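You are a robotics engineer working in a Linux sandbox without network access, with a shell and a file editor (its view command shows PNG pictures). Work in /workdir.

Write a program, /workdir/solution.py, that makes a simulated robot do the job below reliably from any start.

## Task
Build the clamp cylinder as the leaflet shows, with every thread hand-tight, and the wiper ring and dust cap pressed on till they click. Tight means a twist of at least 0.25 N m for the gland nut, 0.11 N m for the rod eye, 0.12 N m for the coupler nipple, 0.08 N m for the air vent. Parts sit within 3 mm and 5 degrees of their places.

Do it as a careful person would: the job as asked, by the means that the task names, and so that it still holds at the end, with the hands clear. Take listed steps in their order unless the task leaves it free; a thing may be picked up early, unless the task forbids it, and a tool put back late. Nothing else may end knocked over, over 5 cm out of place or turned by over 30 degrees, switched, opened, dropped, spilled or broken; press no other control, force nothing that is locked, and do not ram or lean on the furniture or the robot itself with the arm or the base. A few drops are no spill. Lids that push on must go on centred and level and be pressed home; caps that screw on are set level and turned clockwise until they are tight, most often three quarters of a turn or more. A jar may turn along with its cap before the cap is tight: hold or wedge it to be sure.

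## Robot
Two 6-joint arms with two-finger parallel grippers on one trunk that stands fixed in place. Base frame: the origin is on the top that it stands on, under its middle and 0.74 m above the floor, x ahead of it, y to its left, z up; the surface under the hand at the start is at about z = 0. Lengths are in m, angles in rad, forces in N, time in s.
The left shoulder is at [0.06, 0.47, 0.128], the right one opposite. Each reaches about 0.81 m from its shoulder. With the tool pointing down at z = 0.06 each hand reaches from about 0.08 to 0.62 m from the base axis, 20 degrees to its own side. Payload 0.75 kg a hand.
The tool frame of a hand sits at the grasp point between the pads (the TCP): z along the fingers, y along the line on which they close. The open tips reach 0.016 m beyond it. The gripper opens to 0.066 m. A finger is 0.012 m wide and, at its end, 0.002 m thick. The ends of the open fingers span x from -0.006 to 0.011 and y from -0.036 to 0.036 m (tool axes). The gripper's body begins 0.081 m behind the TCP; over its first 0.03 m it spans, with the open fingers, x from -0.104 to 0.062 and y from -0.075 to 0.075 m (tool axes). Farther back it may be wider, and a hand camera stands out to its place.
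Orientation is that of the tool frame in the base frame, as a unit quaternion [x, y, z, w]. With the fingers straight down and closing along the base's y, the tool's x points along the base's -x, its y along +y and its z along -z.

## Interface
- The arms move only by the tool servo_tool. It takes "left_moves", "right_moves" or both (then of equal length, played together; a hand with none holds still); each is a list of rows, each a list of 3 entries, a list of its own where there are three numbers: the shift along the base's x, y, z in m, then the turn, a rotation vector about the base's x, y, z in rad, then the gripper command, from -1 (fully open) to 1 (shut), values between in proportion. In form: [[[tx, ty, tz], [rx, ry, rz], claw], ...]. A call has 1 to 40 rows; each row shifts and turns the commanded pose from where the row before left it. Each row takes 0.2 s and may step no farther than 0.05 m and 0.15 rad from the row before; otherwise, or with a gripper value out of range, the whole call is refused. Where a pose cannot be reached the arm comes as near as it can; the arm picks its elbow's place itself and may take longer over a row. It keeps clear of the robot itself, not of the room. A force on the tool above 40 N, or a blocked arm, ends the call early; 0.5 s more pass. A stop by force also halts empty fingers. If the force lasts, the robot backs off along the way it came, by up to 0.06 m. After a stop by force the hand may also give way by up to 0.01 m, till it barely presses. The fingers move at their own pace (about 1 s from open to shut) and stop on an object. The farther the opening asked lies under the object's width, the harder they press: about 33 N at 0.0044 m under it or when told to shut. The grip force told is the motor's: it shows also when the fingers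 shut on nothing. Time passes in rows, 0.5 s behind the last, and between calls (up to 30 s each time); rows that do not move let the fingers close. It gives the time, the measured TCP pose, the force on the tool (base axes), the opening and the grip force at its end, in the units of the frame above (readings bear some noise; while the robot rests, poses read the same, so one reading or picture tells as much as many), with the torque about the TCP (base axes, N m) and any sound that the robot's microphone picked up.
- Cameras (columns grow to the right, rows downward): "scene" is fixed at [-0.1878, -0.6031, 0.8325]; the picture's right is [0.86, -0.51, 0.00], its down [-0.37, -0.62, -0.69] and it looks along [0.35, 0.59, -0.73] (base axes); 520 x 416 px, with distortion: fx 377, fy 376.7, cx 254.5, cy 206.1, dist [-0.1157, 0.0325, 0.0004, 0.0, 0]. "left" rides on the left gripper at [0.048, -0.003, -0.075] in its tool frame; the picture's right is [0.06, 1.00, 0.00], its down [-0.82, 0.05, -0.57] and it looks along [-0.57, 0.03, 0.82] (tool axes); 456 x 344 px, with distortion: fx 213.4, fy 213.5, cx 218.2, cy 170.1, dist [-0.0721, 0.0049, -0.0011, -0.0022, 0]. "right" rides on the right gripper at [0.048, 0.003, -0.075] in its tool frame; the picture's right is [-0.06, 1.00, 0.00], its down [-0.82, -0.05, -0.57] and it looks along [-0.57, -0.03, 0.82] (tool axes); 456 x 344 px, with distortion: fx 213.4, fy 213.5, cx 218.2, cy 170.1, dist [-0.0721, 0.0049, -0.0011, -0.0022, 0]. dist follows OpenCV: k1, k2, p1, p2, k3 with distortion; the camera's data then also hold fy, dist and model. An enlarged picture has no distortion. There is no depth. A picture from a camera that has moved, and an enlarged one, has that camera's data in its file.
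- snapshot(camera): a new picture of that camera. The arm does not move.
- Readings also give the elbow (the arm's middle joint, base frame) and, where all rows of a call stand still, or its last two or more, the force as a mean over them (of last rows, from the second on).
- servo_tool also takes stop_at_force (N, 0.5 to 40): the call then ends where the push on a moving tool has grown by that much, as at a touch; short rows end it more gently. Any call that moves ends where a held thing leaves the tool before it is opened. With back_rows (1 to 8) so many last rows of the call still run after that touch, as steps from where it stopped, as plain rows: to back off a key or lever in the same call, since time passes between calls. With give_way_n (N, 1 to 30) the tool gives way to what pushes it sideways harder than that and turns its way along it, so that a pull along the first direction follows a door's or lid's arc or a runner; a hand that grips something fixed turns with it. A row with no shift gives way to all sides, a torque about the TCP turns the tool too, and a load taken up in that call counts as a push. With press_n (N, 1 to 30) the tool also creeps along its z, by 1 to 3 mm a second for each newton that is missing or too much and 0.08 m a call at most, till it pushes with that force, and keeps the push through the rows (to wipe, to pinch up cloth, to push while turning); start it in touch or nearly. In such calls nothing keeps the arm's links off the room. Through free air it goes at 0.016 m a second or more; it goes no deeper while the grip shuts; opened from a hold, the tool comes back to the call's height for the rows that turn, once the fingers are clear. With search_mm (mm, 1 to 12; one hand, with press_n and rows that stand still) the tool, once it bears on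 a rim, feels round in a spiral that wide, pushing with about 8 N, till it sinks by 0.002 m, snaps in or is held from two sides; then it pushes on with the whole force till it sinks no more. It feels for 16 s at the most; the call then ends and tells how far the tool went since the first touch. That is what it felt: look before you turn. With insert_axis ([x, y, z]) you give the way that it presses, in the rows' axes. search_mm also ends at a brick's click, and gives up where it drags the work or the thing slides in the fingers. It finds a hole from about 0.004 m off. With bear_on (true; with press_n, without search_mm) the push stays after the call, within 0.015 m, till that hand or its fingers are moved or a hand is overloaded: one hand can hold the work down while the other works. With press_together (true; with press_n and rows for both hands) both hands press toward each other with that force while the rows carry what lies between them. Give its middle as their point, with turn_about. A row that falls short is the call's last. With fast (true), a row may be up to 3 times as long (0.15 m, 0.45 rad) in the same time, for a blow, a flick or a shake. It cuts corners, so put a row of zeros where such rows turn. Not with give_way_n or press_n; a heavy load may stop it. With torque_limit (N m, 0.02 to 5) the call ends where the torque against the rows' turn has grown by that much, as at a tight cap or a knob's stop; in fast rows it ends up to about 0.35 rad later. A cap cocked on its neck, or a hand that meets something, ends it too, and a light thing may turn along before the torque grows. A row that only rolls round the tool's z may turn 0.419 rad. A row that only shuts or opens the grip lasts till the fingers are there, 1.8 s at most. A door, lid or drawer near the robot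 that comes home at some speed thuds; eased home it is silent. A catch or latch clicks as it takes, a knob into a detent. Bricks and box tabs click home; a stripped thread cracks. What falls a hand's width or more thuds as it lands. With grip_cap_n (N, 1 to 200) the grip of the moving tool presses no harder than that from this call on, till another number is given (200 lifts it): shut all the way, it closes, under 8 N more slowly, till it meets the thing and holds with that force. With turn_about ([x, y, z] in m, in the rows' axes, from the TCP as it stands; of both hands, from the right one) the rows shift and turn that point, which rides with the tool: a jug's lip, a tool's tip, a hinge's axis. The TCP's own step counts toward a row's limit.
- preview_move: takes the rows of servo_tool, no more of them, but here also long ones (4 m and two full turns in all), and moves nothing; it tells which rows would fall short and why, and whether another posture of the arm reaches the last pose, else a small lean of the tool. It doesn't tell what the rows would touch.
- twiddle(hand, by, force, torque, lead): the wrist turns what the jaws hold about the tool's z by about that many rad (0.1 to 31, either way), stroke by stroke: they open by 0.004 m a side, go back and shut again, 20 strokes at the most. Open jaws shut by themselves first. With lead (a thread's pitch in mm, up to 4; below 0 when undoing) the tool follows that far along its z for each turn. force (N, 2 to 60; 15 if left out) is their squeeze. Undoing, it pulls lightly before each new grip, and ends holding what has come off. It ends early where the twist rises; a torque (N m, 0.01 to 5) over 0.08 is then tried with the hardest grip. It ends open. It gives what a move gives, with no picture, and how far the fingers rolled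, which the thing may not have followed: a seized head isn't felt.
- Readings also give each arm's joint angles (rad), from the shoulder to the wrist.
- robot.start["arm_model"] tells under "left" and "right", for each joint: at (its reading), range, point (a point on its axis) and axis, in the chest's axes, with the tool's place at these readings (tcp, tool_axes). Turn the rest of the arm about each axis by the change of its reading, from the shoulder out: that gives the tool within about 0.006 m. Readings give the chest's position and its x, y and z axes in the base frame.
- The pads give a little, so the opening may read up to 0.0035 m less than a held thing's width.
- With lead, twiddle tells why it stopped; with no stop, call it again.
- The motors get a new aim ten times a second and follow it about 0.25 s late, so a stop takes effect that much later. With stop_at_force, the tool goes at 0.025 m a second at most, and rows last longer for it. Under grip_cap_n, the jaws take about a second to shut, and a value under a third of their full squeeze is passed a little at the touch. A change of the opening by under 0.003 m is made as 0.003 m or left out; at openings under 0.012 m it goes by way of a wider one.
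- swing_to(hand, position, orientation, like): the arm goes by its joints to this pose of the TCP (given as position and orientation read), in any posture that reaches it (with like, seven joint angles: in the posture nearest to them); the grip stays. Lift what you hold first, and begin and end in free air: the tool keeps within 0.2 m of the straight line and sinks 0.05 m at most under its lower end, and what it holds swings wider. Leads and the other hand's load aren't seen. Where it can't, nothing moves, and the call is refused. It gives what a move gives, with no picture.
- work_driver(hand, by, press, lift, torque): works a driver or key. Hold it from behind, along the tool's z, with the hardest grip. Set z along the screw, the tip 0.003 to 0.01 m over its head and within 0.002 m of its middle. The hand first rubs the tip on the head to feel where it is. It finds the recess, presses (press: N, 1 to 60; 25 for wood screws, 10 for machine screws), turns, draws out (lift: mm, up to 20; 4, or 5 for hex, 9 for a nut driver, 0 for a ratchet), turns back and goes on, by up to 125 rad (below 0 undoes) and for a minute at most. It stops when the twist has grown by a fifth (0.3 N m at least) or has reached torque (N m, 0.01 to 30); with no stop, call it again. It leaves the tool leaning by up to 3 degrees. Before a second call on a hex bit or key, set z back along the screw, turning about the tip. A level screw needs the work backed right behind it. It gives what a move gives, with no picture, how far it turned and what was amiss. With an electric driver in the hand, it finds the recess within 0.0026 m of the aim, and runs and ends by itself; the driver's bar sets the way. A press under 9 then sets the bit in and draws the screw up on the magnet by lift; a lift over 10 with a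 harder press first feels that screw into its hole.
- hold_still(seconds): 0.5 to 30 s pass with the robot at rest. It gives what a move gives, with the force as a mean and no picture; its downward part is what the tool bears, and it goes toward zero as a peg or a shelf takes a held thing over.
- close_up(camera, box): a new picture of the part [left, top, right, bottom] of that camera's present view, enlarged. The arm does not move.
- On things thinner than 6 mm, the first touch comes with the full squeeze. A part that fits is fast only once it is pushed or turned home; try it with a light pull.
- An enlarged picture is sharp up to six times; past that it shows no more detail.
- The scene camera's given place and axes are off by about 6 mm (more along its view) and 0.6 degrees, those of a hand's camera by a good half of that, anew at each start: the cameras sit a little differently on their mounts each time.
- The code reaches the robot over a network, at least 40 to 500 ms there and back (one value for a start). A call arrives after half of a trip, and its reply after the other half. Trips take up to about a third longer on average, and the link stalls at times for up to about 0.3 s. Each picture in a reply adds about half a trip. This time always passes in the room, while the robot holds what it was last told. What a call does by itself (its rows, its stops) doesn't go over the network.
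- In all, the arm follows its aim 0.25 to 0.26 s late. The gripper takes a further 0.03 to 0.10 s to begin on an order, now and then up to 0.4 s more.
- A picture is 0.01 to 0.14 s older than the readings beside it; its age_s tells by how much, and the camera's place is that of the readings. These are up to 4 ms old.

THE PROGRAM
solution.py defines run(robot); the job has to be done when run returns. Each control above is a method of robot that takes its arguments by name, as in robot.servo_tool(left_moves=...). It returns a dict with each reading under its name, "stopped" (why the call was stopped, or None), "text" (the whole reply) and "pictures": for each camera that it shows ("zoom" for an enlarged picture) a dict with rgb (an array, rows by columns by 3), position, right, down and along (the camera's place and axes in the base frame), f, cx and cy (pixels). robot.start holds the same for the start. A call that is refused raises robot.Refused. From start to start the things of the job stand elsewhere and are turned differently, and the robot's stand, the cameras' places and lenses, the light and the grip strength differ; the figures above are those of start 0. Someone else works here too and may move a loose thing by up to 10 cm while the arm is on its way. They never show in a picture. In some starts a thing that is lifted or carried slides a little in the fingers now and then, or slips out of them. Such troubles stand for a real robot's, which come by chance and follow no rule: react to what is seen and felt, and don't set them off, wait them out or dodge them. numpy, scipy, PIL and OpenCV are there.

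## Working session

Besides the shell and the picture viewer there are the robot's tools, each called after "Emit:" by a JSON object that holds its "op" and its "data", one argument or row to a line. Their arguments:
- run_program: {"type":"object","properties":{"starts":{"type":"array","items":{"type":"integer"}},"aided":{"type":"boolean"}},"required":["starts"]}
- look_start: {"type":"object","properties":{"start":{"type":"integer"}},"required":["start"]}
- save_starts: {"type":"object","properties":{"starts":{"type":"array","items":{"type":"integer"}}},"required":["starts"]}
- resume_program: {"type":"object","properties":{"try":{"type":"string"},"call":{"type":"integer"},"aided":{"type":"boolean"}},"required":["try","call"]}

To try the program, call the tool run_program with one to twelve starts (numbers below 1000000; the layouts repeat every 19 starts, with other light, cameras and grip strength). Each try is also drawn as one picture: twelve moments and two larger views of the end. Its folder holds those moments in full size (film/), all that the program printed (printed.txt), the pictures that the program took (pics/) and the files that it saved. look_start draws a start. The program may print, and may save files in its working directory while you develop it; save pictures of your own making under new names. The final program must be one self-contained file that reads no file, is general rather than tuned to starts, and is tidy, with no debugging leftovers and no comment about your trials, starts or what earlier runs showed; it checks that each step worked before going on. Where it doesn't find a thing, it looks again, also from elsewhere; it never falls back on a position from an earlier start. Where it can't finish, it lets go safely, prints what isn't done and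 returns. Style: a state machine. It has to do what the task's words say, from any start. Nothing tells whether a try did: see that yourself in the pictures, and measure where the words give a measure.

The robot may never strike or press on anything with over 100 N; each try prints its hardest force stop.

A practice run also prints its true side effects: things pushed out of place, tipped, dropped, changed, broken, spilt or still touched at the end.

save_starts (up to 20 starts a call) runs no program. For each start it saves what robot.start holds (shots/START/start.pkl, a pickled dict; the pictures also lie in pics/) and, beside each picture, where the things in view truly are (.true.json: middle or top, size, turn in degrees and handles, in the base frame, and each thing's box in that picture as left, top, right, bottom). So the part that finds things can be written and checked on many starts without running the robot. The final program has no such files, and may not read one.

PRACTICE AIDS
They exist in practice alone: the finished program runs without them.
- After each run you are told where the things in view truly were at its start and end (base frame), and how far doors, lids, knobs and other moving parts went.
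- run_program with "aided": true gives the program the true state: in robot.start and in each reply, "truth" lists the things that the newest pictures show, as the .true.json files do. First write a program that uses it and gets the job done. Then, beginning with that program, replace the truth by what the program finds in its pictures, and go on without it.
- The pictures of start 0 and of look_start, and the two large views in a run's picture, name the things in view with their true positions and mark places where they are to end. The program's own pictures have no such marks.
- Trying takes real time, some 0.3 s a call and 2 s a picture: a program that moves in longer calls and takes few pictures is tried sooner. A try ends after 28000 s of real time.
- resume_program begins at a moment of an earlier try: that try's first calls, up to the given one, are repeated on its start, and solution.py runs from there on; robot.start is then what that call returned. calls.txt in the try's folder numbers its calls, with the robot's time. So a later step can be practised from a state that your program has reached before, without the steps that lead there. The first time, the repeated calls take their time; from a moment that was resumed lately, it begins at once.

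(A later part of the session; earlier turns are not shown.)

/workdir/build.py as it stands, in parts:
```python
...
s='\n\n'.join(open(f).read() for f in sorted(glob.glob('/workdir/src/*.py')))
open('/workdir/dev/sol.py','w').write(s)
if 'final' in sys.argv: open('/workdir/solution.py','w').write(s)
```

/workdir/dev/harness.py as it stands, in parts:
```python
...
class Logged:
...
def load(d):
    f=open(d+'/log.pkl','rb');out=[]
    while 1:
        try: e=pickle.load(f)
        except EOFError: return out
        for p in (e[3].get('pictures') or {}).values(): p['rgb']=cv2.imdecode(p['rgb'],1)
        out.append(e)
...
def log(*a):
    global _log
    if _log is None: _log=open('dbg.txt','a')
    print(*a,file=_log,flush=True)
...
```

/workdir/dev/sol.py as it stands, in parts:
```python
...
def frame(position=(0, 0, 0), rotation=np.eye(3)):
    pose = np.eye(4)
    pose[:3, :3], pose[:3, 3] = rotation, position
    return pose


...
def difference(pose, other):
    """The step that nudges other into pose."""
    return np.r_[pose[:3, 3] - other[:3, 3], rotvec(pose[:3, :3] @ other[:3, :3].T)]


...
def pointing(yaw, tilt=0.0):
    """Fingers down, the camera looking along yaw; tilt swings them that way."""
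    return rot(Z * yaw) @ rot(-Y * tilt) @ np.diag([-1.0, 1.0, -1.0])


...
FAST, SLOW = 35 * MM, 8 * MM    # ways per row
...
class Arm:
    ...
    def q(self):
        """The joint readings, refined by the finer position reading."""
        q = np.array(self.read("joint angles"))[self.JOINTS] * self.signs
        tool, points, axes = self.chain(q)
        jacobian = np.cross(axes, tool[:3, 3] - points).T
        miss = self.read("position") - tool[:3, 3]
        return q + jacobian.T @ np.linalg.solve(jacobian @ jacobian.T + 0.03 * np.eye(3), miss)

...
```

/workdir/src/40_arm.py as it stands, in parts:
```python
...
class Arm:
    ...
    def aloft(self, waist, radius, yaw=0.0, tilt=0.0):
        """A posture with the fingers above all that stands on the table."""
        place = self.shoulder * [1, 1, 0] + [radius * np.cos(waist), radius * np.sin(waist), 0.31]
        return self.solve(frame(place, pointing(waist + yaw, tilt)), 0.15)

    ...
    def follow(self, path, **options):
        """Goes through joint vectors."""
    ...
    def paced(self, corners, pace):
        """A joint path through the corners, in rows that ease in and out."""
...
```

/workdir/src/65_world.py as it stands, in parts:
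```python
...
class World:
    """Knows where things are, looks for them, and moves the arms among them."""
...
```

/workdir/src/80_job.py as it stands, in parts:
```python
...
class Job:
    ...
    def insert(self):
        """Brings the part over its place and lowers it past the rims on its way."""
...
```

View /workdir/runs/038_start18/film.png

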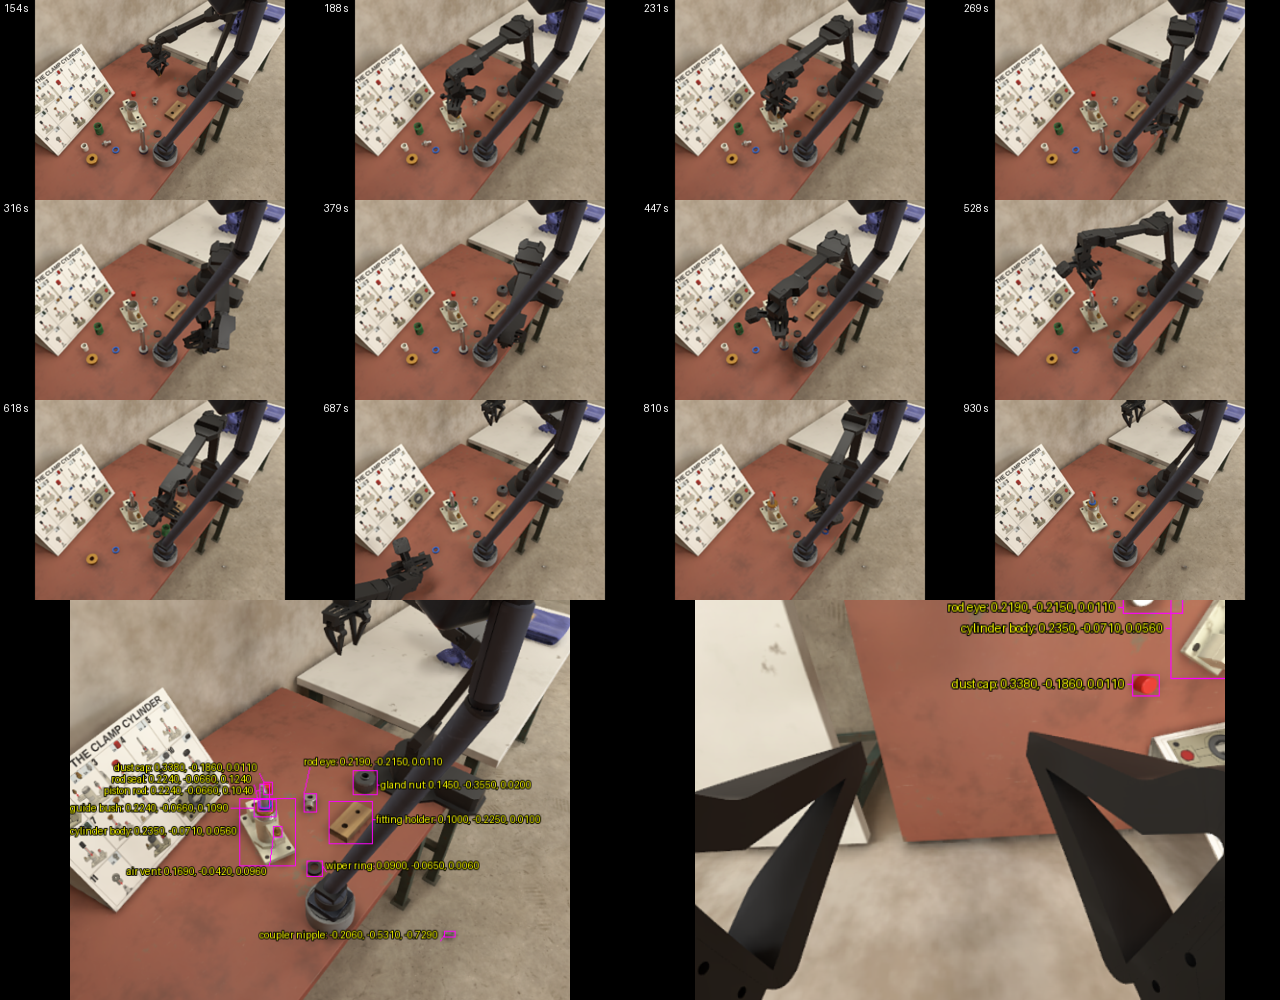

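```bash
cd /workdir && sed -n '88,100p;265,275p' runs/038_start18/calls.txt | tr '\n' ';'; echo; sed -n '88,100p;265,275p' runs/037_start18/calls.txt | tr '\n' ';'; echo; grep -v "servo" runs/038_start18/dbg.txt | cut -c1-200 | head -170
```

```text
88 148.9 s servo_tool;89 149.9 s servo_tool;90 150.8 s servo_tool;91 152.0 s servo_tool;92 154.1 s servo_tool;93 154.2 s close_up;94 164.2 s servo_tool;95 165.4 s servo_tool;96 165.5 s close_up;97 165.8 s close_up;98 167.8 s servo_tool;99 168.8 s servo_tool;100 177.7 s servo_tool;265 423.4 s servo_tool;266 425.2 s servo_tool;267 426.7 s servo_tool;268 428.1 s servo_tool;269 430.0 s servo_tool;270 430.1 s close_up;271 438.0 s servo_tool;272 438.1 s close_up;273 440.7 s servo_tool;274 441.7 s servo_tool;275 442.6 s servo_tool;
88 148.9 s servo_tool;89 149.9 s servo_tool;90 150.8 s servo_tool;91 152.0 s servo_tool;92 154.1 s servo_tool;93 154.2 s close_up;94 164.2 s servo_tool;95 165.4 s servo_tool;96 165.5 s close_up;97 165.8 s close_up;98 167.8 s servo_tool;99 168.8 s servo_tool;100 177.5 s servo_tool;265 495.3 s servo_tool;266 497.2 s servo_tool;267 498.4 s servo_tool;268 499.7 s servo_tool;269 501.5 s servo_tool;270 501.6 s close_up;
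== choose piston rod call 270 t430 [84.3 33.5  0. ] tilt 0.0
   plan right yaw 0.79 lean 0 turn 0.0 ease 0.78 gap 37.7 mounts True cpu 0.2
== pick piston rod call 270 t430 [84.3 33.5  0. ] tilt 0.0
   zoom 272 piston rod q0.68 e0.65 n280 [85.6 32.7 80.9] [  0.9  -0.3   1.1   5.8   4.7 -39.2]
     settled True [-1.4  0.4  8.7  9.7  2.1  3.6] -> [-0.1 -0.2 -0.9  1.5 -2.6 -1.1] in 2
   279 HELD piston rod True e [0.61, 0.47, 0.53, 0.41] n [146, 145] [  1.7   1.  103.6] axis [    4.4    -8.9 -1000. ] change [-0.4  1.  -1.3 -8.7 -3.5 -0.4]
== insert piston rod call 279 t447 [84.9 29.4 28.9] tilt 0.9
   281 HELD piston rod True e [0.64, 0.52] n [144, 143] [  1.9   0.9 103.5] axis [    3.7    -8.1 -1000. ] change [ 0.2 -0.1 -0.1  0.8  0.7  0. ]
   zoom 282 cylinder body q0.85 e0.75 n537 [236.8 -68.8  57.4] [-2.6 -1.8  0.9  0.5  5.5 23.8]
     lower to 116.0 True [  0.5  -0.4 116.7]
     settled True [ 0.2 -0.9  0.7  3.8 -1.2  4.8] -> [ 0.2 -0.9  0.7  3.8 -1.2  4.8] in 0
     lower to 107.0 False [ -0.   -0.4 109. ]
     lower to 25.0 True [-0.7 -0.  25.8]
== fasten piston rod call 292 t465 [225.3 -64.   25.8] tilt 0.2
== let_go piston rod call 292 t465 [225.3 -64.   25.8] tilt 0.2
== check piston rod call 294 t468 [225.3 -64.   25.8] tilt 0.2
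   zoom 295 cylinder body q0.82 e0.72 n453 [237.1 -68.6  57.1] [ 0.1 -0.   0.6 -0.5  7.5  0.5]
   296 MOUNTED piston rod True e [0.72, 0.68] n [453, 142] [-0.3 -0.2 24.8] axis [   8.6    0.6 1000. ] change [ 0.5 -0.2 -1.  -3.8  8.1  0.9]
== choose stop tube call 296 t468 [283.3 183.2   0. ] tilt 0.0
   plan left yaw 5.76 lean 0 turn 0.0 ease 0.96 gap 46.0 mounts False cpu 0.9
== pick stop tube call 296 t468 [283.3 183.2   0. ] tilt 0.0
   zoom 299 stop tube q0.79 e0.93 n215 [282.9 182.2  15.4] [-0.3 -1.1  0.4 -0.7 -7.7 -0.2]
     settled True [0.  0.1 5.2 0.4 1.7 3.1] -> [-0.3 -0.3 -0.5  1.3  2.2  1.4] in 1
   305 HELD stop tube True e [0.82] n [201] [ 1.9  0.7 23.2] axis [  13.2   -4.7 -999.9] change [  0.    0.7  -0.4  -4.8 -12.   -0.7]
== set_down stop tube call 305 t485 [281.7 185.4  36. ] tilt 0.5
   307 HELD stop tube True e [0.82] n [198] [ 1.9  0.8 23.3] axis [  13.5   -7.5 -999.9] change [-0.   0.1  0.  -2.8 -0.2 -0.4]
     settled True [0.7 0.  0.9 1.5 0.2 0.9] -> [0.7 0.  0.9 1.5 0.2 0.9] in 0
   zoom 316 stop tube q0.84 e0.92 n212 [ 65.5 -96.1  15.1] [ 0.2 -0.1  0.1 -7.2 -0.3 -0.8]
== choose stop tube call 316 t501 [ 65.5 -96.2   0. ] tilt 0.0
   plan right yaw 1.57 lean 0 turn 0.0 ease 0.95 gap 46.0 mounts True cpu 0.2
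== pick stop tube call 316 t501 [ 65.5 -96.2   0. ] tilt 0.0
   zoom 319 stop tube q0.82 e0.91 n215 [ 65.3 -94.6  15.9] [-0.2  1.7  0.9  9.6  4.5  0.1]
     settled True [-1.2 -0.1  4.3  0.4 -2.1  4.4] -> [-0.7  0.2  0.2 -5.3 -1.1 -1. ] in 3
   327 HELD stop tube True e [0.86] n [188] [ 3.6  0.4 24.5] axis [  10.8   -4.4 -999.9] change [ -0.5   0.3  -0.7  -3.6 -12.5  -0.4]
== insert stop tube call 327 t524 [ 64.1 -97.3  36.4] tilt 0.3
   329 HELD stop tube True e [0.78] n [188] [ 3.6  0.3 24.5] axis [  12.2   -4.7 -999.9] change [-0.  -0.   0.1 -0.3 -1.4 -0. ]
   zoom 330 cylinder body q0.85 e0.75 n558 [236.5 -69.1  56.9] [-0.3 -0.2  0.5  0.4  8.2  0. ]
     lower to 187.5 True [  0.3   0.9 188.1]
     settled True [ 0.7  0.9  0.6 -5.7  4.1  0. ] -> [-0.1  0.3  0.5  1.3  1.8  1.1] in 3
     lower to 178.5 True [ -0.4   0.2 178.6]
     lower to 170.0 True [ -0.2  -0.6 169.3]
     settled True [-0.4 -0.4 -0.7 -1.6  0.3 -0.4] -> [-0.4 -0.4 -0.7 -1.6  0.3 -0.4] in 0
     lower to 161.0 True [ -0.1  -0.2 159.9]
     lower to 104.0 True [ -0.3   0.  103.6]
== fasten stop tube call 344 t545 [225.4 -64.5 103.6] tilt 0.2
== let_go stop tube call 344 t545 [225.4 -64.5 103.6] tilt 0.2
== check stop tube call 346 t548 [225.4 -64.5 103.6] tilt 0.2
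   zoom 347 cylinder body q0.83 e0.72 n445 [236.6 -69.4  57. ] [-0.1 -0.4  0.5 -0.9  7.4 -0.2]
   348 MOUNTED stop tube True e [0.72, 0.07, 0.62, 0.61, 0.5] n [445, 150] [ 0.4 -0.4 44.1] axis [   7.6    6.4 1000. ] change [  0.7  -0.4 -59.6  -9.3   5.4   1.1]
== choose return spring call 348 t548 [301.8  84.5   0. ] tilt 0.0
   plan right yaw 1.05 lean 0.3 turn 0.0 ease 0.75 gap 55.3 mounts False cpu 1.5
== pick return spring call 348 t548 [301.8  84.5   0. ] tilt 0.0
   zoom 350 return spring q0.77 e0.64 n235 [301.7  84.6  25.3] [-0.1  0.2 -1.2  6.2 -0.3  0.4]
     settled False [ 0.4  0.   4.9  2.2 -2.   0.2] -> [ 0.4  1.2  2.8  8.9 -2.5  0.3] in 8
!! TROUBLE pick the hand cannot get at the return spring
== recover return spring call 360 t564 [301.7  84.5   0. ] tilt 0.0
== choose return spring call 362 t567 [301.7  84.5   0. ] tilt 0.0
   plan left yaw 5.24 lean 0 turn 0.0 ease 0.99 gap 55.3 mounts False cpu 1.5
== pick return spring call 362 t567 [301.7  84.5   0. ] tilt 0.0
   zoom 365 return spring q0.80 e0.77 n270 [301.7  85.   25.9] [  0.2   0.2  -0.6 -10.   -4.6  -1. ]
     settled True [-0.1 -0.5  4.6  2.2  0.1 -4.8] -> [-1.  -0.6 -0.4 -7.8 -2.8 -5.8] in 1
   371 HELD return spring True e [0.65] n [211] [ 1.2  0.4 35.5] axis [  29.7    0.7 -999.6] change [ -1.6   0.3   0.2   3.7 -37.    1.2]
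== set_down return spring call 371 t586 [299.7  86.4  31.5] tilt 1.0
   373 HELD return spring True e [0.76] n [213] [ 1.4  0.5 36.1] axis [  16.4   -4.3 -999.9] change [ 0.3  0.1  0.6 -5.  13.2 -1. ]
     settled True [ 0.2 -0.3  1.2  0.4 -2.7 -4.9] -> [ 0.2 -0.3  1.2  0.4 -2.7 -4.9] in 0
   zoom 382 return spring q0.85 e0.82 n249 [ 65.7 -95.5  25. ] [-0.1  0.5 -1.5  4.4 10.6 -1.9]
== choose return spring call 382 t604 [ 65.5 -95.4   0. ] tilt 0.0
   plan right yaw 1.57 lean 0 turn 0.0 ease 0.96 gap 55.2 mounts True cpu 0.2
== pick return spring call 382 t604 [ 65.5 -95.4   0. ] tilt 0.0
   zoom 385 return spring q0.75 e0.66 n269 [ 64.8 -94.6  26. ] [-0.9  0.7 -0.5 -4.5  4.4  1.3]
     settled True [-0.7  0.4  4.  -0.3 -1.7  5.3] -> [-0.9  0.   0.8  4.4 -1.6  5.5] in 1
   391 HELD return spring True e [0.64, 0.52] n [216, 214] [ 1.5  0.6 36.9] axis [   -2.1    -4.3 -1000. ] change [-0.   0.6  0.9 -2.8  2.3  0. ]
== insert return spring call 391 t625 [ 63.6 -98.3  32.5] tilt 1.3
   393 HELD return spring True e [0.61, 0.49, 0.53, 0.37] n [216, 210] [ 1.3  0.6 37. ] axis [   -0.7    -2.8 -1000. ] change [-0.2 -0.   0.1  1.6 -1.5 -0. ]
   zoom 394 cylinder body q0.84 e0.74 n559 [236.2 -69.2  57.3] [-0.2  0.3  0.8  1.1  6.9  0.1]
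     lower to 187.5 True [ -0.7  -0.1 187.2]
     settled True [-0.7  0.1 -0.3  3.1 -1.   2.4] -> [-0.7  0.1 -0.3  3.1 -1.   2.4] in 0
     lower to 178.5 True [ -0.4  -0.2 178.9]
     lower to 116.0 True [  0.9  -0.4 116. ]
     settled True [ 0.6 -0.7 -0.  -1.1 -2.5  1.3] -> [ 0.   0.2 -1.   0.   4.  -5.6] in 3
     lower to 107.0 True [  0.2   0.1 106.4]
     lower to 95.0 True [-0.1 -0.2 93.7]
== fasten return spring call 409 t648 [225.3 -65.   93.7] tilt 0.1
== let_go return spring call 409 t648 [225.3 -65.   93.7] tilt 0.1
== check return spring call 411 t651 [225.3 -65.   93.7] tilt 0.1
   zoom 412 cylinder body q0.85 e0.76 n439 [236.4 -69.4  57.2] [-0.1 -0.1  0.7 -0.   6.7  0.3]
   413 MOUNTED return spring True e [0.76, 0.08, 0.42, 0.4, 0.38, 0.29, 0.34, 0.28, 0.28, 0.27, 0.21, 0.16, 0.14, 0.16, 0.12, 0.1] n [439, 170] [-0.1 -0.3 45.7] axis [  -4.7   -4.8 1000. ] change [  0
== choose guide bush call 413 t651 [215.1 199.3   0. ] tilt 0.0
   plan left yaw 5.24 lean 0 turn 0.0 ease 0.99 gap 65.8 mounts False cpu 1.2
== pick guide bush call 413 t651 [215.1 199.3   0. ] tilt 0.0
   zoom 416 guide bush q0.78 e0.88 n238 [215.2 199.   11. ] [ 0.2 -0.4 -0.1 -6.5 -6.4 -1.6]
     settled True [-0.4 -0.6  4.2  0.3 -1.  -2.3] -> [-0.4 -0.6 -0.1 -1.8 -2.2 -2.3] in 1
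   422 HELD guide bush True e [0.85] n [222] [ 2.5  0.4 27.6] axis [    8.6     1.4 -1000. ] change [ 0.1  0.5 -0.5 -1.2 -7.1 -0.1]
== set_down guide bush call 422 t670 [213.7 203.2  35.2] tilt 0.3
!! TROUBLE set_down stopped in row 5 (left hand): the held thing left the tool; the commanded pose is now the measured one
== recover guide bush call 423 t674 [215.2 201.2 149.8] tilt 0.5
== choose guide bush call 425 t677 
   zoom 428 guide bush q0.69 e0.72 n212 [195.6 211.7  21. ] 
   plan left yaw -0.48 lean 0.87 turn 1.6 ease 0.55 gap 66.0 mounts False cpu 1.7
== pick guide bush call 428 t680 [205.3 206.8  19.3] tilt 77.0
   zoom 430 guide bush q0.83 e0.81 n187 [195.2 211.   21.1] [ -0.7  -1.   -0.6  -0.7  -1.2 -28.6]
     settled True [-0.6 -0.2  3.8  5.5 -0.4 -6. ] -> [ 0.  -0.4  0.2 -5.1  4.   3.2] in 1
   436 HELD guide bush True e [0.88] n [176] [-2.2  0.4 21.5] axis [ 430.7    7.6 -902.5] change [ 0.3  0.4  1.1  2.3 30.4  8.2]
== set_down guide bush call 436 t695 [205.2 208.9  54.6] tilt 74.8
!! TROUBLE set_down stopped in row 16 (left hand): the held thing left the tool; the commanded pose is now the measured one
== recover guide bush call 437 t700 [259.9  72.   75.5] tilt 12.8
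== choose guide bush call 439 t704 
   zoom 442 guide bush q0.24 e0.12 n254 [248.8  88.2  21.8] 
   zoom 445 guide bush q0.82 e0.88 n187 [250.8  91.7  11.2] 
   plan right yaw 1.31 lean 0.3 turn 0.0 ease 0.82 gap 66.0 mounts False cpu 3.8
== pick guide bush call 445 t712 [250.9  91.8   0. ] tilt 0.0
   zoom 448 guide bush q0.72 e0.72 n258 [250.8  93.   10.7] [-0.1  1.3 -0.4  8.2  2.4  1.4]
     settled True [ 1.2 -0.4  5.5  0.4  1.9 -5.4] -> [ 0.3 -0.1  0.7 -0.3  3.  -4.5] in 1
   454 HELD guide bush True e [0.75] n [250] [ 6.8  0.3 29.7] axis [-255.6   -0.8 -966.8] change [ -1.6   0.4   1.3  -1.9 -43.7   5.8]
== set_down guide bush call 454 t731 [248.7  88.3  19.4] tilt 0.5
   456 HELD guide bush True e [0.77] n [256] [ 6.8  0.3 29.7] axis [-254.8   -5.9 -967. ] change [-0.   0.   0.1 -2.9 -0.8  8.6]
     settled True [ 1.9 -0.   1.9  5.9 -1.7 -5.5] -> [ 1.9 -0.   1.9  5.9 -1.7 -5.5] in 0
   zoom 464 guide bush q0.83 e0.75 n262 [ 349.2 -230.7   10. ] [-1.  -0.3 -1.   4.1 -2.8  1.2]
== choose guide bush call 464 t745 [ 348.9 -230.7    0. ] tilt 0.0
   plan right yaw 0.79 lean 0 turn 0.0 ease 0.99 gap 66.0 mounts True cpu 0.2
== pick guide bush call 464 t745 [ 348.9 -230.7    0. ] tilt 0.0
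   zoom 466 guide bush q0.88 e0.86 n233 [ 349.2 -230.4    9.5] [ 0.3  0.3 -1.5  6.6 -3.4  0. ]
     settled True [ 1.5 -0.6  5.4  0.4 -2.8 -3.2] -> [-0.6 -0.  -0.6 -1.9 -0.1 -0.3] in 2
   473 HELD guide bush True e [0.79] n [208] [ 1.7  0.5 29.3] axis [  20.6    6.9 -999.8] change [ -0.8   0.5   1.4   8.5 -22.3   1.1]
== insert guide bush call 473 t756 [ 345.1 -233.4   30.9] tilt 0.5
   475 HELD guide bush True e [0.86] n [209] [ 1.7  0.5 29.4] axis [  28.3    0.1 -999.6] change [ 0.   0.   0.  -6.8 -7.7 -1.9]
   zoom 476 cylinder body q0.84 e0.72 n531 [236.7 -69.3  57.3] [-0.1  0.2  0.9  0.7  9.5  0.5]
     lower to 187.5 True [ -0.   -0.1 187.1]
     settled True [-0.1  0.1 -0.4 -3.9 -1.3  0.3] -> [-0.1  0.1 -0.4 -3.9 -1.3  0.3] in 0
     lower to 178.5 True [ -1.1  -0.2 174.5]
     lower to 170.0 True [ -1.1  -0.1 166.3]
     settled True [-0.9  0.5 -3.8 -5.3  4.6  0.5] -> [-0.3  0.1  0.2  0.7 -1.2  0.3] in 8
     lower to 161.0 True [ -0.5   0.3 161.6]
     lower to 116.0 True [  0.1  -0.2 114.3]
     settled True [ 0.  -0.3 -1.7  0.3  1.2 -1.2] -> [ 0.  -0.3 -1.7  0.3  1.2 -1.2] in 0
     lower to 107.0 True [  0.    0.1 107.5]
     lower to 103.0 True [  0.    0.  104.2]
== fasten guide bush call 497 t784 [225.7 -64.9 104.2] tilt 0.2
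== let_go guide bush call 497 t784 [225.7 -64.9 104.2] tilt 0.2
== check guide bush call 499 t787 [225.7 -64.9 104.2] tilt 0.2
   zoom 500 cylinder body q0.85 e0.73 n402 [236.7 -69.6  57.3] [ 0.1 -0.3  0.8 -0.5  6.2 -0.6]
   501 MOUNTED guide bush True e [0.73, 0.77] n [402, 145] [ 0.2  0.8 98. ] axis [  -0.3   -3.3 1000. ] change [ 0.2  0.8 -6.2  1.3  2.4 -0.2]
== choose rod seal call 501 t787 [177.4 105.    0. ] tilt 0.0
   plan right yaw 1.31 lean 0.3 turn 0.0 ease 0.87 gap 49.9 mounts False cpu 2.4
== pick rod seal call 501 t787 [177.4 105.    0. ] tilt 0.0
   zoom 503 rod seal q0.76 e0.79 n201 [177.5 104.8   4. ] [ 0.1 -0.1  0.   1.9  2.3  1.5]
     settled True [ 1.1  0.   5.3  2.5 -0.3 -4.5] -> [ 0.6 -0.2 -0.5 -0.7  0.6  0. ] in 1
   509 HELD rod seal True e [0.64, 0.65] n [174, 175] [ 2.3  0.4 19.3] axis [-275.4   -4.  -961.3] change [  0.1   0.4   0.6  -2.6 -12.2   8.2]
== set_down rod seal call 509 t802 [174.9 103.2  26.4] tilt 0.6
   511 HELD rod seal True e [0.5, 0.6, 0.23, 0.33, 0.24] n [175, 176] [ 1.9  0.4 23.8] axis [-249.5    4.5 -968.4] change [ -0.4  -0.    4.5   5.  -26.8 -13.9]
     settled True [ 0.7  1.6  2.2  3.3 -1.7 -2.9] -> [-0.4  0.8 -0.4  3.2 -0.8 -4.8] in 1
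   zoom 520 rod seal q0.73 e0.72 n201 [  -8.8 -142.1    4.8] [ 1.9 -0.9  0.8  1.5  4.4  1.1]
== choose rod seal call 520 t819 [  -9.1 -142.     0. ] tilt 0.0
   plan right yaw 2.36 lean 0 turn 0.0 ease 0.92 gap 49.7 mounts True cpu 0.2
== pick rod seal call 520 t819 [  -9.1 -142.     0. ] tilt 0.0
   zoom 522 rod seal q0.76 e0.90 n201 [  -9.  -141.9    4.5] [ 0.   0.1  0.5  4.8  4.7 -0.2]
     settled True [-1.2 -0.3  4.6 -3.  -1.9  1.8] -> [-1.1 -0.2 -0.2  2.4 -2.7  3.3] in 1
   528 HELD rod seal True e [0.82] n [184] [ 2.4  0.4 18. ] axis [  36.9   -9.3 -999.3] change [ -0.1   0.4   0.3  -7.1 -34.1  -3. ]
== insert rod seal call 528 t829 [  -9.7 -145.2   35.6] tilt 1.7
   530 HELD rod seal True e [0.77] n [183] [ 2.5  0.4 18. ] axis [  24.5  -10.9 -999.6] change [ 0.1  0.   0.  -1.6 12.4 -0.7]
   zoom 531 cylinder body q0.84 e0.73 n490 [236.5 -69.4  57.3] [-0.1 -0.   0.8 -3.2  2.4 -0.1]
     lower to 187.5 True [ -0.7  -0.6 187.7]
     settled True [-0.9 -0.2  0.2 -0.4  0.7  2.1] -> [ 0.  -0.3 -0.1  1.5 -0.1 -1.8] in 1
     lower to 178.5 True [  0.2  -0.1 176.8]
     lower to 170.0 True [  0.1  -0.4 170.7]
     settled True [-0.1 -0.4  0.7  1.5 -0.1 -1. ] -> [-0.1 -0.4  0.7  1.5 -0.1 -1. ] in 0
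     lower to 161.0 False [ -0.1  -0.4 163.2]
     lower to 122.0 True [ -0.2   0.3 120.3]
== fasten rod seal call 544 t850 [225.8 -64.7 120.3] tilt 0.1
== press rod seal call 544 t850 [225.8 -64.7 120.3] tilt 0.1
```

```bash
cd /workdir && awk '/== fasten rod seal/{f=1} f' runs/038_start18/dbg.txt | cut -c1-250 | head -120; awk '/== pick return spring/{f=1} /== choose return spring call 362/{f=0} f' runs/038_start18/dbg.txt | cut -c1-200 | head -20
```

```text
== fasten rod seal call 544 t850 [225.8 -64.7 120.3] tilt 0.1
== press rod seal call 544 t850 [225.8 -64.7 120.3] tilt 0.1
   545 t852 servo r 6 {'press_n': 10} [227.6 -74.1 139.7] F 2 6 12 Tz 0.06 roll -0.106 gap 28.8 32  stops so far: 5, the hardest at 54 N {'stops so far': '5, the hardest at 54 N'}
   546 t853 servo r 8 {'stop_at_force': 1} [227.5 -74.1 139.7] F -2 -2 0 Tz 0.02 roll -0.106 gap 28.8 33 stopped in row 3 (right hand): the force on the tool changed by as much as was asked; the commanded pose now lies on the row's line, as far along
== let_go rod seal call 546 t853 [225.8 -65.  119.2] tilt 0.1
   547 t855 servo r 2  [226.9 -74.9 139.7] F -1 -3 -0 Tz 0.03 roll -0.106 gap 37.8 0  stops so far: 5, the hardest at 54 N {'stops so far': '5, the hardest at 54 N'}
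   548 t856 servo r 6  [227.2 -75.  158.6] F 0 0 -4 Tz 0.04 roll -0.106 gap 37.8 0  stops so far: 5, the hardest at 54 N {'stops so far': '5, the hardest at 54 N'}
== check rod seal call 548 t856 [225.8 -65.  119.2] tilt 0.1
   zoom 549 cylinder body q0.83 e0.73 n410 [236.6 -69.5  57.1] [-0.2  0.1  0.6  0.5  6.5 -0. ]
   550 MOUNTED rod seal True e [0.73, 0.87] n [410, 134] [  0.4  -0.2 120.2] axis [   0.2   -4.8 1000. ] change [ 0.5 -0.2  1.1  3.  -0.6 -0.2]
== choose gland nut call 550 t856 [ 153.5 -356.3    0. ] tilt 0.0
   plan right yaw 0.79 lean 0 turn 0.0 ease 0.95 gap 66.0 mounts True cpu 0.4
== pick gland nut call 550 t856 [ 153.5 -356.3    0. ] tilt 0.0
!! TROUBLE pick no free way for the arm
== recover gland nut call 550 t856 [ 153.5 -356.3    0. ] tilt 0.0
   551 t860 servo r 2  [227.3 -74.8 158.9] F -0 -1 -2 Tz 0.01 roll -0.106 gap 37.8 0  stops so far: 5, the hardest at 54 N {'stops so far': '5, the hardest at 54 N'}
   552 t862 servo r 6  [227.5 -75.4 188.2] F -0 0 -3 Tz -0.01 roll -0.106 gap 37.8 0  stops so far: 5, the hardest at 54 N {'stops so far': '5, the hardest at 54 N'}
== choose gland nut call 552 t862 [ 153.5 -356.3    0. ] tilt 0.0
   plan right yaw 1.31 lean 0 turn 0.0 ease 0.92 gap 66.0 mounts True cpu 0.5
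== pick gland nut call 552 t862 [ 153.5 -356.3    0. ] tilt 0.0
   553 t867 servo r 13  [ 144.5 -359.9   68.4] F -1 1 3 Tz 0.0 roll -0.412 gap 65.8 0  stops so far: 5, the hardest at 54 N {'stops so far': '5, the hardest at 54 N'}
   zoom 554 gland nut q0.81 e0.76 n387 [ 153.3 -356.2   20.4] [-0.3  0.2  0.9  3.8  4.2  1.1]
   555 t869 servo r 4  [ 144.9 -362.4   38.1] F 0 -0 3 Tz -0.05 roll -0.417 gap 65.8 0  stops so far: 5, the hardest at 54 N {'stops so far': '5, the hardest at 54 N'}
   556 t870 servo r 2  [ 145.7 -361.6   36.3] F -0 1 3 Tz 0.01 roll -0.417 gap 65.8 0  stops so far: 5, the hardest at 54 N {'stops so far': '5, the hardest at 54 N'}
   557 t870 servo r 1  [ 145.7 -361.6   36.3] F 0 2 3 Tz -0.02 roll -0.417 gap 65.8 0  stops so far: 5, the hardest at 54 N {'stops so far': '5, the hardest at 54 N'}
     settled False [ 0.9  0.  12.4  2.4 -1.6  0.5] -> [ 0.9  0.  12.4  2.4 -1.6  0.5] in 1
!! TROUBLE pick the hand cannot get at the gland nut
== recover gland nut call 557 t870 [ 153.4 -356.1    0. ] tilt 0.0
   558 t872 servo r 2  [ 145.5 -361.9   35.9] F 0 1 -0 Tz -0.01 roll -0.414 gap 65.8 0  stops so far: 5, the hardest at 54 N {'stops so far': '5, the hardest at 54 N'}
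   559 t873 servo r 6  [ 144.5 -362.7   64.4] F 0 -2 -4 Tz 0.04 roll -0.419 gap 65.8 0  stops so far: 5, the hardest at 54 N {'stops so far': '5, the hardest at 54 N'}
== choose gland nut call 559 t873 [ 153.4 -356.1    0. ] tilt 0.0
   plan right yaw 0.26 lean 0 turn 0.0 ease 0.89 gap 66.0 mounts True cpu 0.5
== pick gland nut call 559 t873 [ 153.4 -356.1    0. ] tilt 0.0
   560 t877 servo r 13  [ 144.4 -361.4   90.5] F 0 -2 -2 Tz 0.04 roll 0.51 gap 65.8 0  stops so far: 5, the hardest at 54 N {'stops so far': '5, the hardest at 54 N'}
   561 t878 servo r 4  [ 144.3 -361.4   90.5] F -0 -3 -3 Tz 0.07 roll 0.51 gap 65.8 0  stops so far: 5, the hardest at 54 N {'stops so far': '5, the hardest at 54 N'}
   562 t879 servo r 4  [ 144.3 -361.4   90.5] F 0 -3 -1 Tz 0.06 roll 0.51 gap 65.8 0  stops so far: 5, the hardest at 54 N {'stops so far': '5, the hardest at 54 N'}
!! TROUBLE pick the right arm did not get there
== recover gland nut call 562 t879 [ 153.4 -356.1    0. ] tilt 0.0
   563 t880 servo r 2  [ 145.2 -360.3   91.5] F -0 -3 -4 Tz 0.02 roll 0.518 gap 65.8 0  stops so far: 5, the hardest at 54 N {'stops so far': '5, the hardest at 54 N'}
   564 t882 servo r 6  [ 145.9 -358.6  122.6] F 0 -1 -4 Tz 0.02 roll 0.513 gap 65.8 0  stops so far: 5, the hardest at 54 N {'stops so far': '5, the hardest at 54 N'}
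== choose gland nut call 564 t882 [ 153.4 -356.1    0. ] tilt 0.0
   plan right yaw 4.71 lean 0 turn 0.0 ease 0.74 gap 66.0 mounts True cpu 0.5
== pick gland nut call 564 t882 [ 153.4 -356.1    0. ] tilt 0.0
   565 t885 servo r 19  [ 147.9 -356.7  100.9] F -1 0 2 Tz 0.09 roll 1.258 gap 65.8 0  stops so far: 5, the hardest at 54 N {'stops so far': '5, the hardest at 54 N'}
   566 t886 servo r 13  [ 147.9 -356.7  100.8] F 0 1 2 Tz 0.06 roll 1.258 gap 65.8 0  stops so far: 5, the hardest at 54 N {'stops so far': '5, the hardest at 54 N'}
   567 t887 servo r 13  [ 147.9 -356.7  100.8] F 0 1 3 Tz 0.09 roll 1.258 gap 65.8 0  stops so far: 5, the hardest at 54 N {'stops so far': '5, the hardest at 54 N'}
!! TROUBLE pick the right arm did not get there
== recover gland nut call 567 t887 [ 153.4 -356.1    0. ] tilt 0.0
   568 t888 servo r 2  [ 147.6 -356.9  100.8] F 1 0 1 Tz 0.06 roll 1.262 gap 65.8 0  stops so far: 5, the hardest at 54 N {'stops so far': '5, the hardest at 54 N'}
   569 t890 servo r 6  [ 146.7 -358.4  129. ] F 1 -2 -3 Tz 0.07 roll 1.265 gap 65.8 0  stops so far: 5, the hardest at 54 N {'stops so far': '5, the hardest at 54 N'}
== choose gland nut call 569 t890 [ 153.4 -356.1    0. ] tilt 0.0
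   plan right yaw 3.40 lean 0 turn 0.0 ease 0.74 gap 66.0 mounts True cpu 0.5
== pick gland nut call 569 t890 [ 153.4 -356.1    0. ] tilt 0.0
   570 t895 servo r 34  [ 147.2 -356.8   92.1] F 1 2 2 Tz -0.09 roll -0.962 gap 65.8 0  stops so far: 5, the hardest at 54 N {'stops so far': '5, the hardest at 54 N'}
   571 t896 servo r 15  [ 147.2 -356.8   92.1] F 1 2 2 Tz -0.07 roll -0.962 gap 65.8 0  stops so far: 5, the hardest at 54 N {'stops so far': '5, the hardest at 54 N'}
   572 t898 servo r 15  [ 147.2 -356.8   92.1] F 1 1 2 Tz -0.05 roll -0.962 gap 65.8 0  stops so far: 5, the hardest at 54 N {'stops so far': '5, the hardest at 54 N'}
!! TROUBLE pick the right arm did not get there
== recover gland nut call 572 t898 [ 153.4 -356.1    0. ] tilt 0.0
   573 t899 servo r 2  [ 147.3 -356.8   92. ] F -0 2 -0 Tz -0.04 roll -0.979 gap 65.8 0  stops so far: 5, the hardest at 54 N {'stops so far': '5, the hardest at 54 N'}
   574 t900 servo r 6  [ 146.5 -358.   120.3] F -1 0 -3 Tz 0.0 roll -0.972 gap 65.8 0  stops so far: 5, the hardest at 54 N {'stops so far': '5, the hardest at 54 N'}
== choose gland nut call 574 t900 [ 153.4 -356.1    0. ] tilt 0.0
   plan right yaw 0.79 lean 0 turn 0.0 ease 0.45 gap 66.0 mounts True cpu 0.5
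== pick gland nut call 574 t900 [ 153.4 -356.1    0. ] tilt 0.0
   575 t904 servo r 12  [ 145.8 -360.3   65.6] F 2 -1 2 Tz 0.09 roll 0.117 gap 65.8 0  stops so far: 5, the hardest at 54 N {'stops so far': '5, the hardest at 54 N'}
   zoom 576 gland nut q0.84 e0.79 n381 [ 153.  -356.1   19.9] [-0.4  0.2  0.4  5.2  0.1  0.8]
   577 t906 servo r 4  [ 145.2 -361.7   46.2] F -0 2 2 Tz 0.01 roll 0.119 gap 65.8 0  stops so far: 5, the hardest at 54 N {'stops so far': '5, the hardest at 54 N'}
!! TROUBLE pick something is in the hand's way
== recover gland nut call 577 t906 [ 153.2 -356.1    0. ] tilt 0.0
   578 t907 servo r 2  [ 144.3 -361.2   46.4] F 1 3 -1 Tz 0.02 roll 0.119 gap 65.8 0  stops so far: 5, the hardest at 54 N {'stops so far': '5, the hardest at 54 N'}
   579 t909 servo r 6  [ 142.5 -362.8   74.7] F -1 -1 -4 Tz 0.03 roll 0.117 gap 65.8 0  stops so far: 5, the hardest at 54 N {'stops so far': '5, the hardest at 54 N'}
== choose gland nut call 579 t909 [ 153.2 -356.1    0. ] tilt 0.0
   plan right yaw 1.31 lean 0 turn 0.0 ease 0.42 gap 66.0 mounts True cpu 0.5
== pick gland nut call 579 t909 [ 153.2 -356.1    0. ] tilt 0.0
   580 t912 servo r 7  [ 145.5 -359.7   65.3] F 0 0 2 Tz -0.04 roll -0.415 gap 65.8 0  stops so far: 5, the hardest at 54 N {'stops so far': '5, the hardest at 54 N'}
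   zoom 581 gland nut q0.81 e0.74 n382 [ 153.1 -356.    20.2] [-0.2  0.2  0.7  4.   3.7  0.9]
   582 t914 servo r 4  [ 144.3 -362.2   38.1] F 1 0 2 Tz -0.02 roll -0.415 gap 65.8 0  stops so far: 5, the hardest at 54 N {'stops so far': '5, the hardest at 54 N'}
   583 t915 servo r 2  [ 144.8 -361.3   35.2] F -0 1 2 Tz -0.02 roll -0.415 gap 65.8 0  stops so far: 5, the hardest at 54 N {'stops so far': '5, the hardest at 54 N'}
   584 t915 servo r 1  [ 144.8 -361.3   35.2] F -0 1 2 Tz -0.05 roll -0.415 gap 65.8 0  stops so far: 5, the hardest at 54 N {'stops so far': '5, the hardest at 54 N'}
     settled False [ 0.3  0.1 11.2 -0.   3.  -0.9] -> [ 0.3  0.1 11.2 -0.   3.  -0.9] in 1
!! TROUBLE pick the hand cannot get at the gland nut
== recover gland nut call 584 t915 [ 153.2 -356.     0. ] tilt 0.0
   585 t916 servo r 2  [ 144.7 -361.6   35.2] F 2 2 -1 Tz 0.01 roll -0.415 gap 65.8 0  stops so far: 5, the hardest at 54 N {'stops so far': '5, the hardest at 54 N'}
   586 t918 servo r 6  [ 143.2 -363.4   62.9] F 1 -2 -4 Tz 0.08 roll -0.41 gap 65.8 0  stops so far: 5, the hardest at 54 N {'stops so far': '5, the hardest at 54 N'}
== choose gland nut call 586 t918 [ 153.2 -356.     0. ] tilt 0.0
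   plan right yaw 0.26 lean 0 turn 0.0 ease 0.39 gap 66.0 mounts True cpu 0.5
== pick gland nut call 586 t918 [ 153.2 -356.     0. ] tilt 0.0
   587 t921 servo r 11  [ 143.6 -361.7   63.6] F 0 -2 -1 Tz 0.08 roll 0.304 gap 65.8 0  stops so far: 5, the hardest at 54 N {'stops so far': '5, the hardest at 54 N'}
   588 t922 servo r 5  [ 143.5 -361.4   63.9] F -1 -3 -2 Tz 0.03 roll 0.319 gap 65.8 0  stops so far: 5, the hardest at 54 N {'stops so far': '5, the hardest at 54 N'}
   589 t924 servo r 5  [ 143.5 -361.4   63.9] F -0 -4 -2 Tz 0.03 roll 0.319 gap 65.8 0  stops so far: 5, the hardest at 54 N {'stops so far': '5, the hardest at 54 N'}
!! TROUBLE pick the right arm did not get there
== recover gland nut call 589 t924 [ 153.2 -356.     0. ] tilt 0.0
   590 t924 servo r 2  [ 144.3 -360.5   64.7] F -0 -4 -2 Tz 0.03 roll 0.319 gap 65.8 0  stops so far: 5, the hardest at 54 N {'stops so far': '5, the hardest at 54 N'}
   591 t926 servo r 6  [ 145.  -359.    94.2] F 1 -1 -4 Tz 0.05 roll 0.316 gap 65.8 0  stops so far: 5, the hardest at 54 N {'stops so far': '5, the hardest at 54 N'}
== choose gland nut call 591 t926 [ 153.2 -356.     0. ] tilt 0.0
   plan right yaw 0.26 lean 0 turn 0.0 ease 0.39 gap 66.0 mounts True cpu 0.0
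== stop gland nut call 591 t926 [ 153.2 -356.     0. ] tilt 0.0
   592 t930 servo r 11  [ 299.6 -468.5  310.2] F -3 2 -5 Tz -0.09 roll 0.009 gap 65.8 0  stops so far: 5, the hardest at 54 N {'stops so far': '5, the hardest at 54 N'}
== pick return spring call 348 t548 [301.8  84.5   0. ] tilt 0.0
   349 t554 servo r 16  [307.3  72.8  89.2] F 1 2 3 Tz 0.1 roll 0.148 gap 55.4 0  stops so far: 5, the hardest at 54 N {'stops so far': '5, the hardest at 54 N'}
   zoom 350 return spring q0.77 e0.64 n235 [301.7  84.6  25.3] [-0.1  0.2 -1.2  6.2 -0.3  0.4]
   351 t556 servo r 5  [309.1  70.9  51.9] F 1 2 3 Tz 0.05 roll 0.162 gap 55.4 0  stops so far: 5, the hardest at 54 N {'stops so far': '5, the hardest at 54 N'}
   352 t558 servo r 2  [308.8  70.3  41.8] F 1 1 2 Tz 0.06 roll 0.162 gap 55.4 0  stops so far: 5, the hardest at 54 N {'stops so far': '5, the hardest at 54 N'}
   353 t558 servo r 1  [309.1  69.5  35.7] F 0 0 2 Tz 0.02 roll 0.166 gap 55.4 0  stops so far: 5, the hardest at 54 N {'stops so far': '5, the hardest at 54 N'}
   354 t559 servo r 1  [307.9  69.6  34.9] F 2 5 1 Tz -0.02 roll 0.164 gap 55.4 0  stops so far: 5, the hardest at 54 N {'stops so far': '5, the hardest at 54 N'}
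   355 t560 servo r 1  [308.5  70.5  35.1] F 2 6 1 Tz -0.05 roll 0.162 gap 55.4 0  stops so far: 5, the hardest at 54 N {'stops so far': '5, the hardest at 54 N'}
   356 t561 servo r 1  [308.4  70.4  33.5] F 3 9 -1 Tz 0.07 roll 0.162 gap 55.4 0  stops so far: 5, the hardest at 54 N {'stops so far': '5, the hardest at 54 N'}
   357 t562 servo r 1  [308.5  68.9  32.8] F 2 3 -2 Tz 0.03 roll 0.164 gap 55.4 0  stops so far: 5, the hardest at 54 N {'stops so far': '5, the hardest at 54 N'}
   358 t563 servo r 1  [308.6  68.5  35.3] F -1 1 -2 Tz -0.07 roll 0.164 gap 55.4 0  stops so far: 5, the hardest at 54 N {'stops so far': '5, the hardest at 54 N'}
   359 t564 servo r 1  [308.9  71.3  39.7] F 1 4 -2 Tz -0.01 roll 0.162 gap 55.4 0  stops so far: 5, the hardest at 54 N {'stops so far': '5, the hardest at 54 N'}
   360 t564 servo r 1  [308.9  71.3  39.7] F 1 3 -1 Tz 0.09 roll 0.162 gap 55.4 0  stops so far: 5, the hardest at 54 N {'stops so far': '5, the hardest at 54 N'}
     settled False [ 0.4  0.   4.9  2.2 -2.   0.2] -> [ 0.4  1.2  2.8  8.9 -2.5  0.3] in 8
!! TROUBLE pick the hand cannot get at the return spring
== recover return spring call 360 t564 [301.7  84.5   0. ] tilt 0.0
   361 t565 servo r 2  [308.8  70.5  39.3] F 2 4 -2 Tz 0.01 roll 0.164 gap 55.4 0  stops so far: 5, the hardest at 54 N {'stops so far': '5, the hardest at 54 N'}
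   362 t567 servo r 6  [308.1  69.2  66.2] F 0 0 -4 Tz -0.06 roll 0.166 gap 55.4 0  stops so far: 5, the hardest at 54 N {'stops so far': '5, the hardest at 54 N'}
== pick return spring call 362 t567 [301.7  84.5   0. ] tilt 0.0
   363 t575 servo r 23  [ 299.7 -467.2  316.4] F 5 1 4 Tz -0.06 roll 0.014 gap 55.4 0  stops so far: 5, the hardest at 54 N {'stops so far': '5, the hardest at 54 N'}
```

```bash
cd /workdir && python3 - <<'EOF'
import sys,json,glob;sys.path.insert(0,'dev')
from harness import *
L=load('runs/038_start18')
for n,name,a,r in L:
    if n+270 in(556,560,565) or n in (556,560,565): print(n,r['text'][-700:],'\n')
rows=[]
for f in sorted(glob.glob('shots/*/pics/*scene*.true.json')):
    s=int(f.split('/')[1].replace('start',''));d=json.load(open(f))
    d=d if isinstance(d,list) else d.get('things',d)
    for t in d:
        p=np.array(t.get('middle') or t.get('top'))
        r=min(np.hypot(p[0]-.06,p[1]-y) for y in(.47,-.47))
        if r<.2 and s<19: rows.append((round(r,3),s,t['name'],p))
for r in sorted(rows,key=lambda r:r[0]): print(r)
EOF
cat > solution.py <<'EOF'
import sys; sys.path.insert(0,'/workdir/dev')
from drive import *
def run(robot):
    w=World(Logged(robot));a=w.arms[1]
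    a.follow(a.paced([a.q,a.aloft(a.q[0],.28),a.aloft(.8,.25)],FAST))
    def P(r,z,roll,lean,waist=.8): return frame(a.shoulder*[1,1,0]+[r*np.cos(waist),r*np.sin(waist),z],pointing(waist-roll,lean))
    k=0
    for z in(.03,.07,.15,.3):
      for roll,lean in((0,0),(0,.3),(0,-.3),(0,.87),(.3,0),(.6,0),(1,0),(1.57,0),(2.2,0),(2.9,0),(-.5,0),(-1.57,0),(2.9,.87),(1.57,.87)):
        ps=[a.tool,P(.28,.31,roll/2,0),P(.3,.25,roll,lean),P(.3,z,roll,lean)]+[P(r,z,roll,lean) for r in np.arange(.25,.075,-.005)]
        rows=[difference(b,c) for c,b in zip(ps,ps[1:])]
        r=robot.preview_move(right_moves=[[list(x[:3]),list(x[3:]),-1] for x in rows])
        if k==0: log(r)
        k+=1
        log(z,roll,lean,r['text'][:420].replace('\n',' | '))
EOF
```

```text
286 ue: [-0.02, -0.06, 0.0]
left_finger_gap: 0.0661
left_grip_force: 0.0
left_joint angles: [0.002, -0.325, 0.0, 1.646, -0.047, 1.772, 0.052]
left_elbow: [0.0211, 0.4699, 0.4309]
right_position: [0.2266, -0.0753, 0.2145]
right_orientation: [-0.589, 0.807, 0.007, -0.026]
right_ft_force: [1.0, -0.5, -2.1]
right_ft_torque: [0.03, 0.04, 0.06]
right_finger_gap: 0.0174
right_grip_force: 32.7
right_joint angles: [1.154, 0.267, 0.0, 1.262, 0.038, 1.653, -0.105]
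right_elbow: [0.1151, -0.345, 0.4021]
right joints allow a turn about the tool's z of: [3.142, -2.967]
chest position: [-0.0001, -0.0001, 0.1278]
chest axes: [[1.0, 0.0, 0.0], [0.0, 1.0, 0.0], [0.0, 0.0, 1.0]]
stops so far: 5, the hardest at 54 N 

290 ue: [0.02, -0.07, 0.01]
left_finger_gap: 0.0661
left_grip_force: 0.0
left_joint angles: [0.002, -0.325, 0.0, 1.646, -0.047, 1.772, 0.052]
left_elbow: [0.0211, 0.4699, 0.4309]
right_position: [0.2271, -0.0746, 0.1578]
right_orientation: [-0.586, 0.809, 0.004, -0.028]
right_ft_force: [2.4, 2.3, -2.0]
right_ft_torque: [-0.01, 0.08, 0.06]
right_finger_gap: 0.0174
right_grip_force: 33.3
right_joint angles: [1.155, 0.284, 0.0, 1.428, 0.035, 1.475, -0.105]
right_elbow: [0.117, -0.3411, 0.3991]
right joints allow a turn about the tool's z of: [3.142, -2.967]
chest position: [-0.0001, -0.0001, 0.1278]
chest axes: [[1.0, 0.0, 0.0], [0.0, 1.0, 0.0], [0.0, 0.0, 1.0]]
stops so far: 5, the hardest at 54 N 

295 1.68 times; it has an f, cx and cy of its own 

556 left_elbow: [0.022, 0.4719, 0.4312]
right_position: [0.1457, -0.3616, 0.0363]
right_orientation: [-0.58, 0.814, 0.014, -0.023]
right_ft_force: [-0.5, 1.1, 3.0]
right_ft_torque: [-0.12, -0.01, 0.01]
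right_finger_gap: 0.0658
right_grip_force: 0.0
right_joint angles: [0.848, -0.499, 0.0, 2.731, 0.047, 0.949, -0.417]
right_elbow: [-0.0009, -0.5391, 0.4201]
right hand out of reach, approached as far as the arm can: row 1 (row 1: the arm would meet the robot's body; short by 0.004 m and 0.0 rad)
right joints allow a turn about the tool's z of: [0.349, 0.0]
chest position: [-0.0001, -0.0001, 0.1278]
chest axes: [[1.0, 0.0, 0.0], [0.0, 1.0, 0.0], [0.0, 0.0, 1.0]]
stops so far: 5, the hardest at 54 N 

560 ]
left_elbow: [0.022, 0.4719, 0.4312]
right_position: [0.1444, -0.3614, 0.0905]
right_orientation: [-0.162, 0.986, 0.005, -0.026]
right_ft_force: [0.1, -1.9, -2.3]
right_ft_torque: [0.05, -0.01, 0.04]
right_finger_gap: 0.0658
right_grip_force: 0.1
right_joint angles: [0.85, -0.648, 0.0, 2.606, 0.044, 1.22, 0.51]
right_elbow: [-0.0281, -0.5698, 0.403]
right hand out of reach, approached as far as the arm can: row 11 (row 11: the arm would meet the robot's body; short by 0.0 m and 0.07 rad)
right joints allow a turn about the tool's z of: [0.0, -1.396]
chest position: [-0.0001, -0.0001, 0.1278]
chest axes: [[1.0, 0.0, 0.0], [0.0, 1.0, 0.0], [0.0, 0.0, 1.0]]
stops so far: 5, the hardest at 54 N 

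565 left_elbow: [0.022, 0.4719, 0.4312]
right_position: [0.1479, -0.3567, 0.1009]
right_orientation: [0.206, 0.978, -0.002, -0.024]
right_ft_force: [-1.1, 0.2, 2.5]
right_ft_torque: [-0.05, 0.01, 0.09]
right_finger_gap: 0.0658
right_grip_force: 0.1
right_joint angles: [0.857, -0.648, 0.0, 2.567, 0.042, 1.248, 1.258]
right_elbow: [-0.0271, -0.5709, 0.4031]
right hand out of reach, approached as far as the arm can: row 8 (row 8: the arm would meet the robot's body; short by 0.002 m and 0.07 rad)
right joints allow a turn about the tool's z of: [1.745, 0.0]
chest position: [-0.0001, -0.0001, 0.1278]
chest axes: [[1.0, 0.0, 0.0], [0.0, 1.0, 0.0], [0.0, 0.0, 1.0]]
stops so far: 5, the hardest at 54 N 
Traceback (most recent call last):
  File "<stdin>", line 12, in <module>
  File "<stdin>", line 12, in <genexpr>
IndexError: too many indices for array: array is 0-dimensional, but 1 were indexed
```

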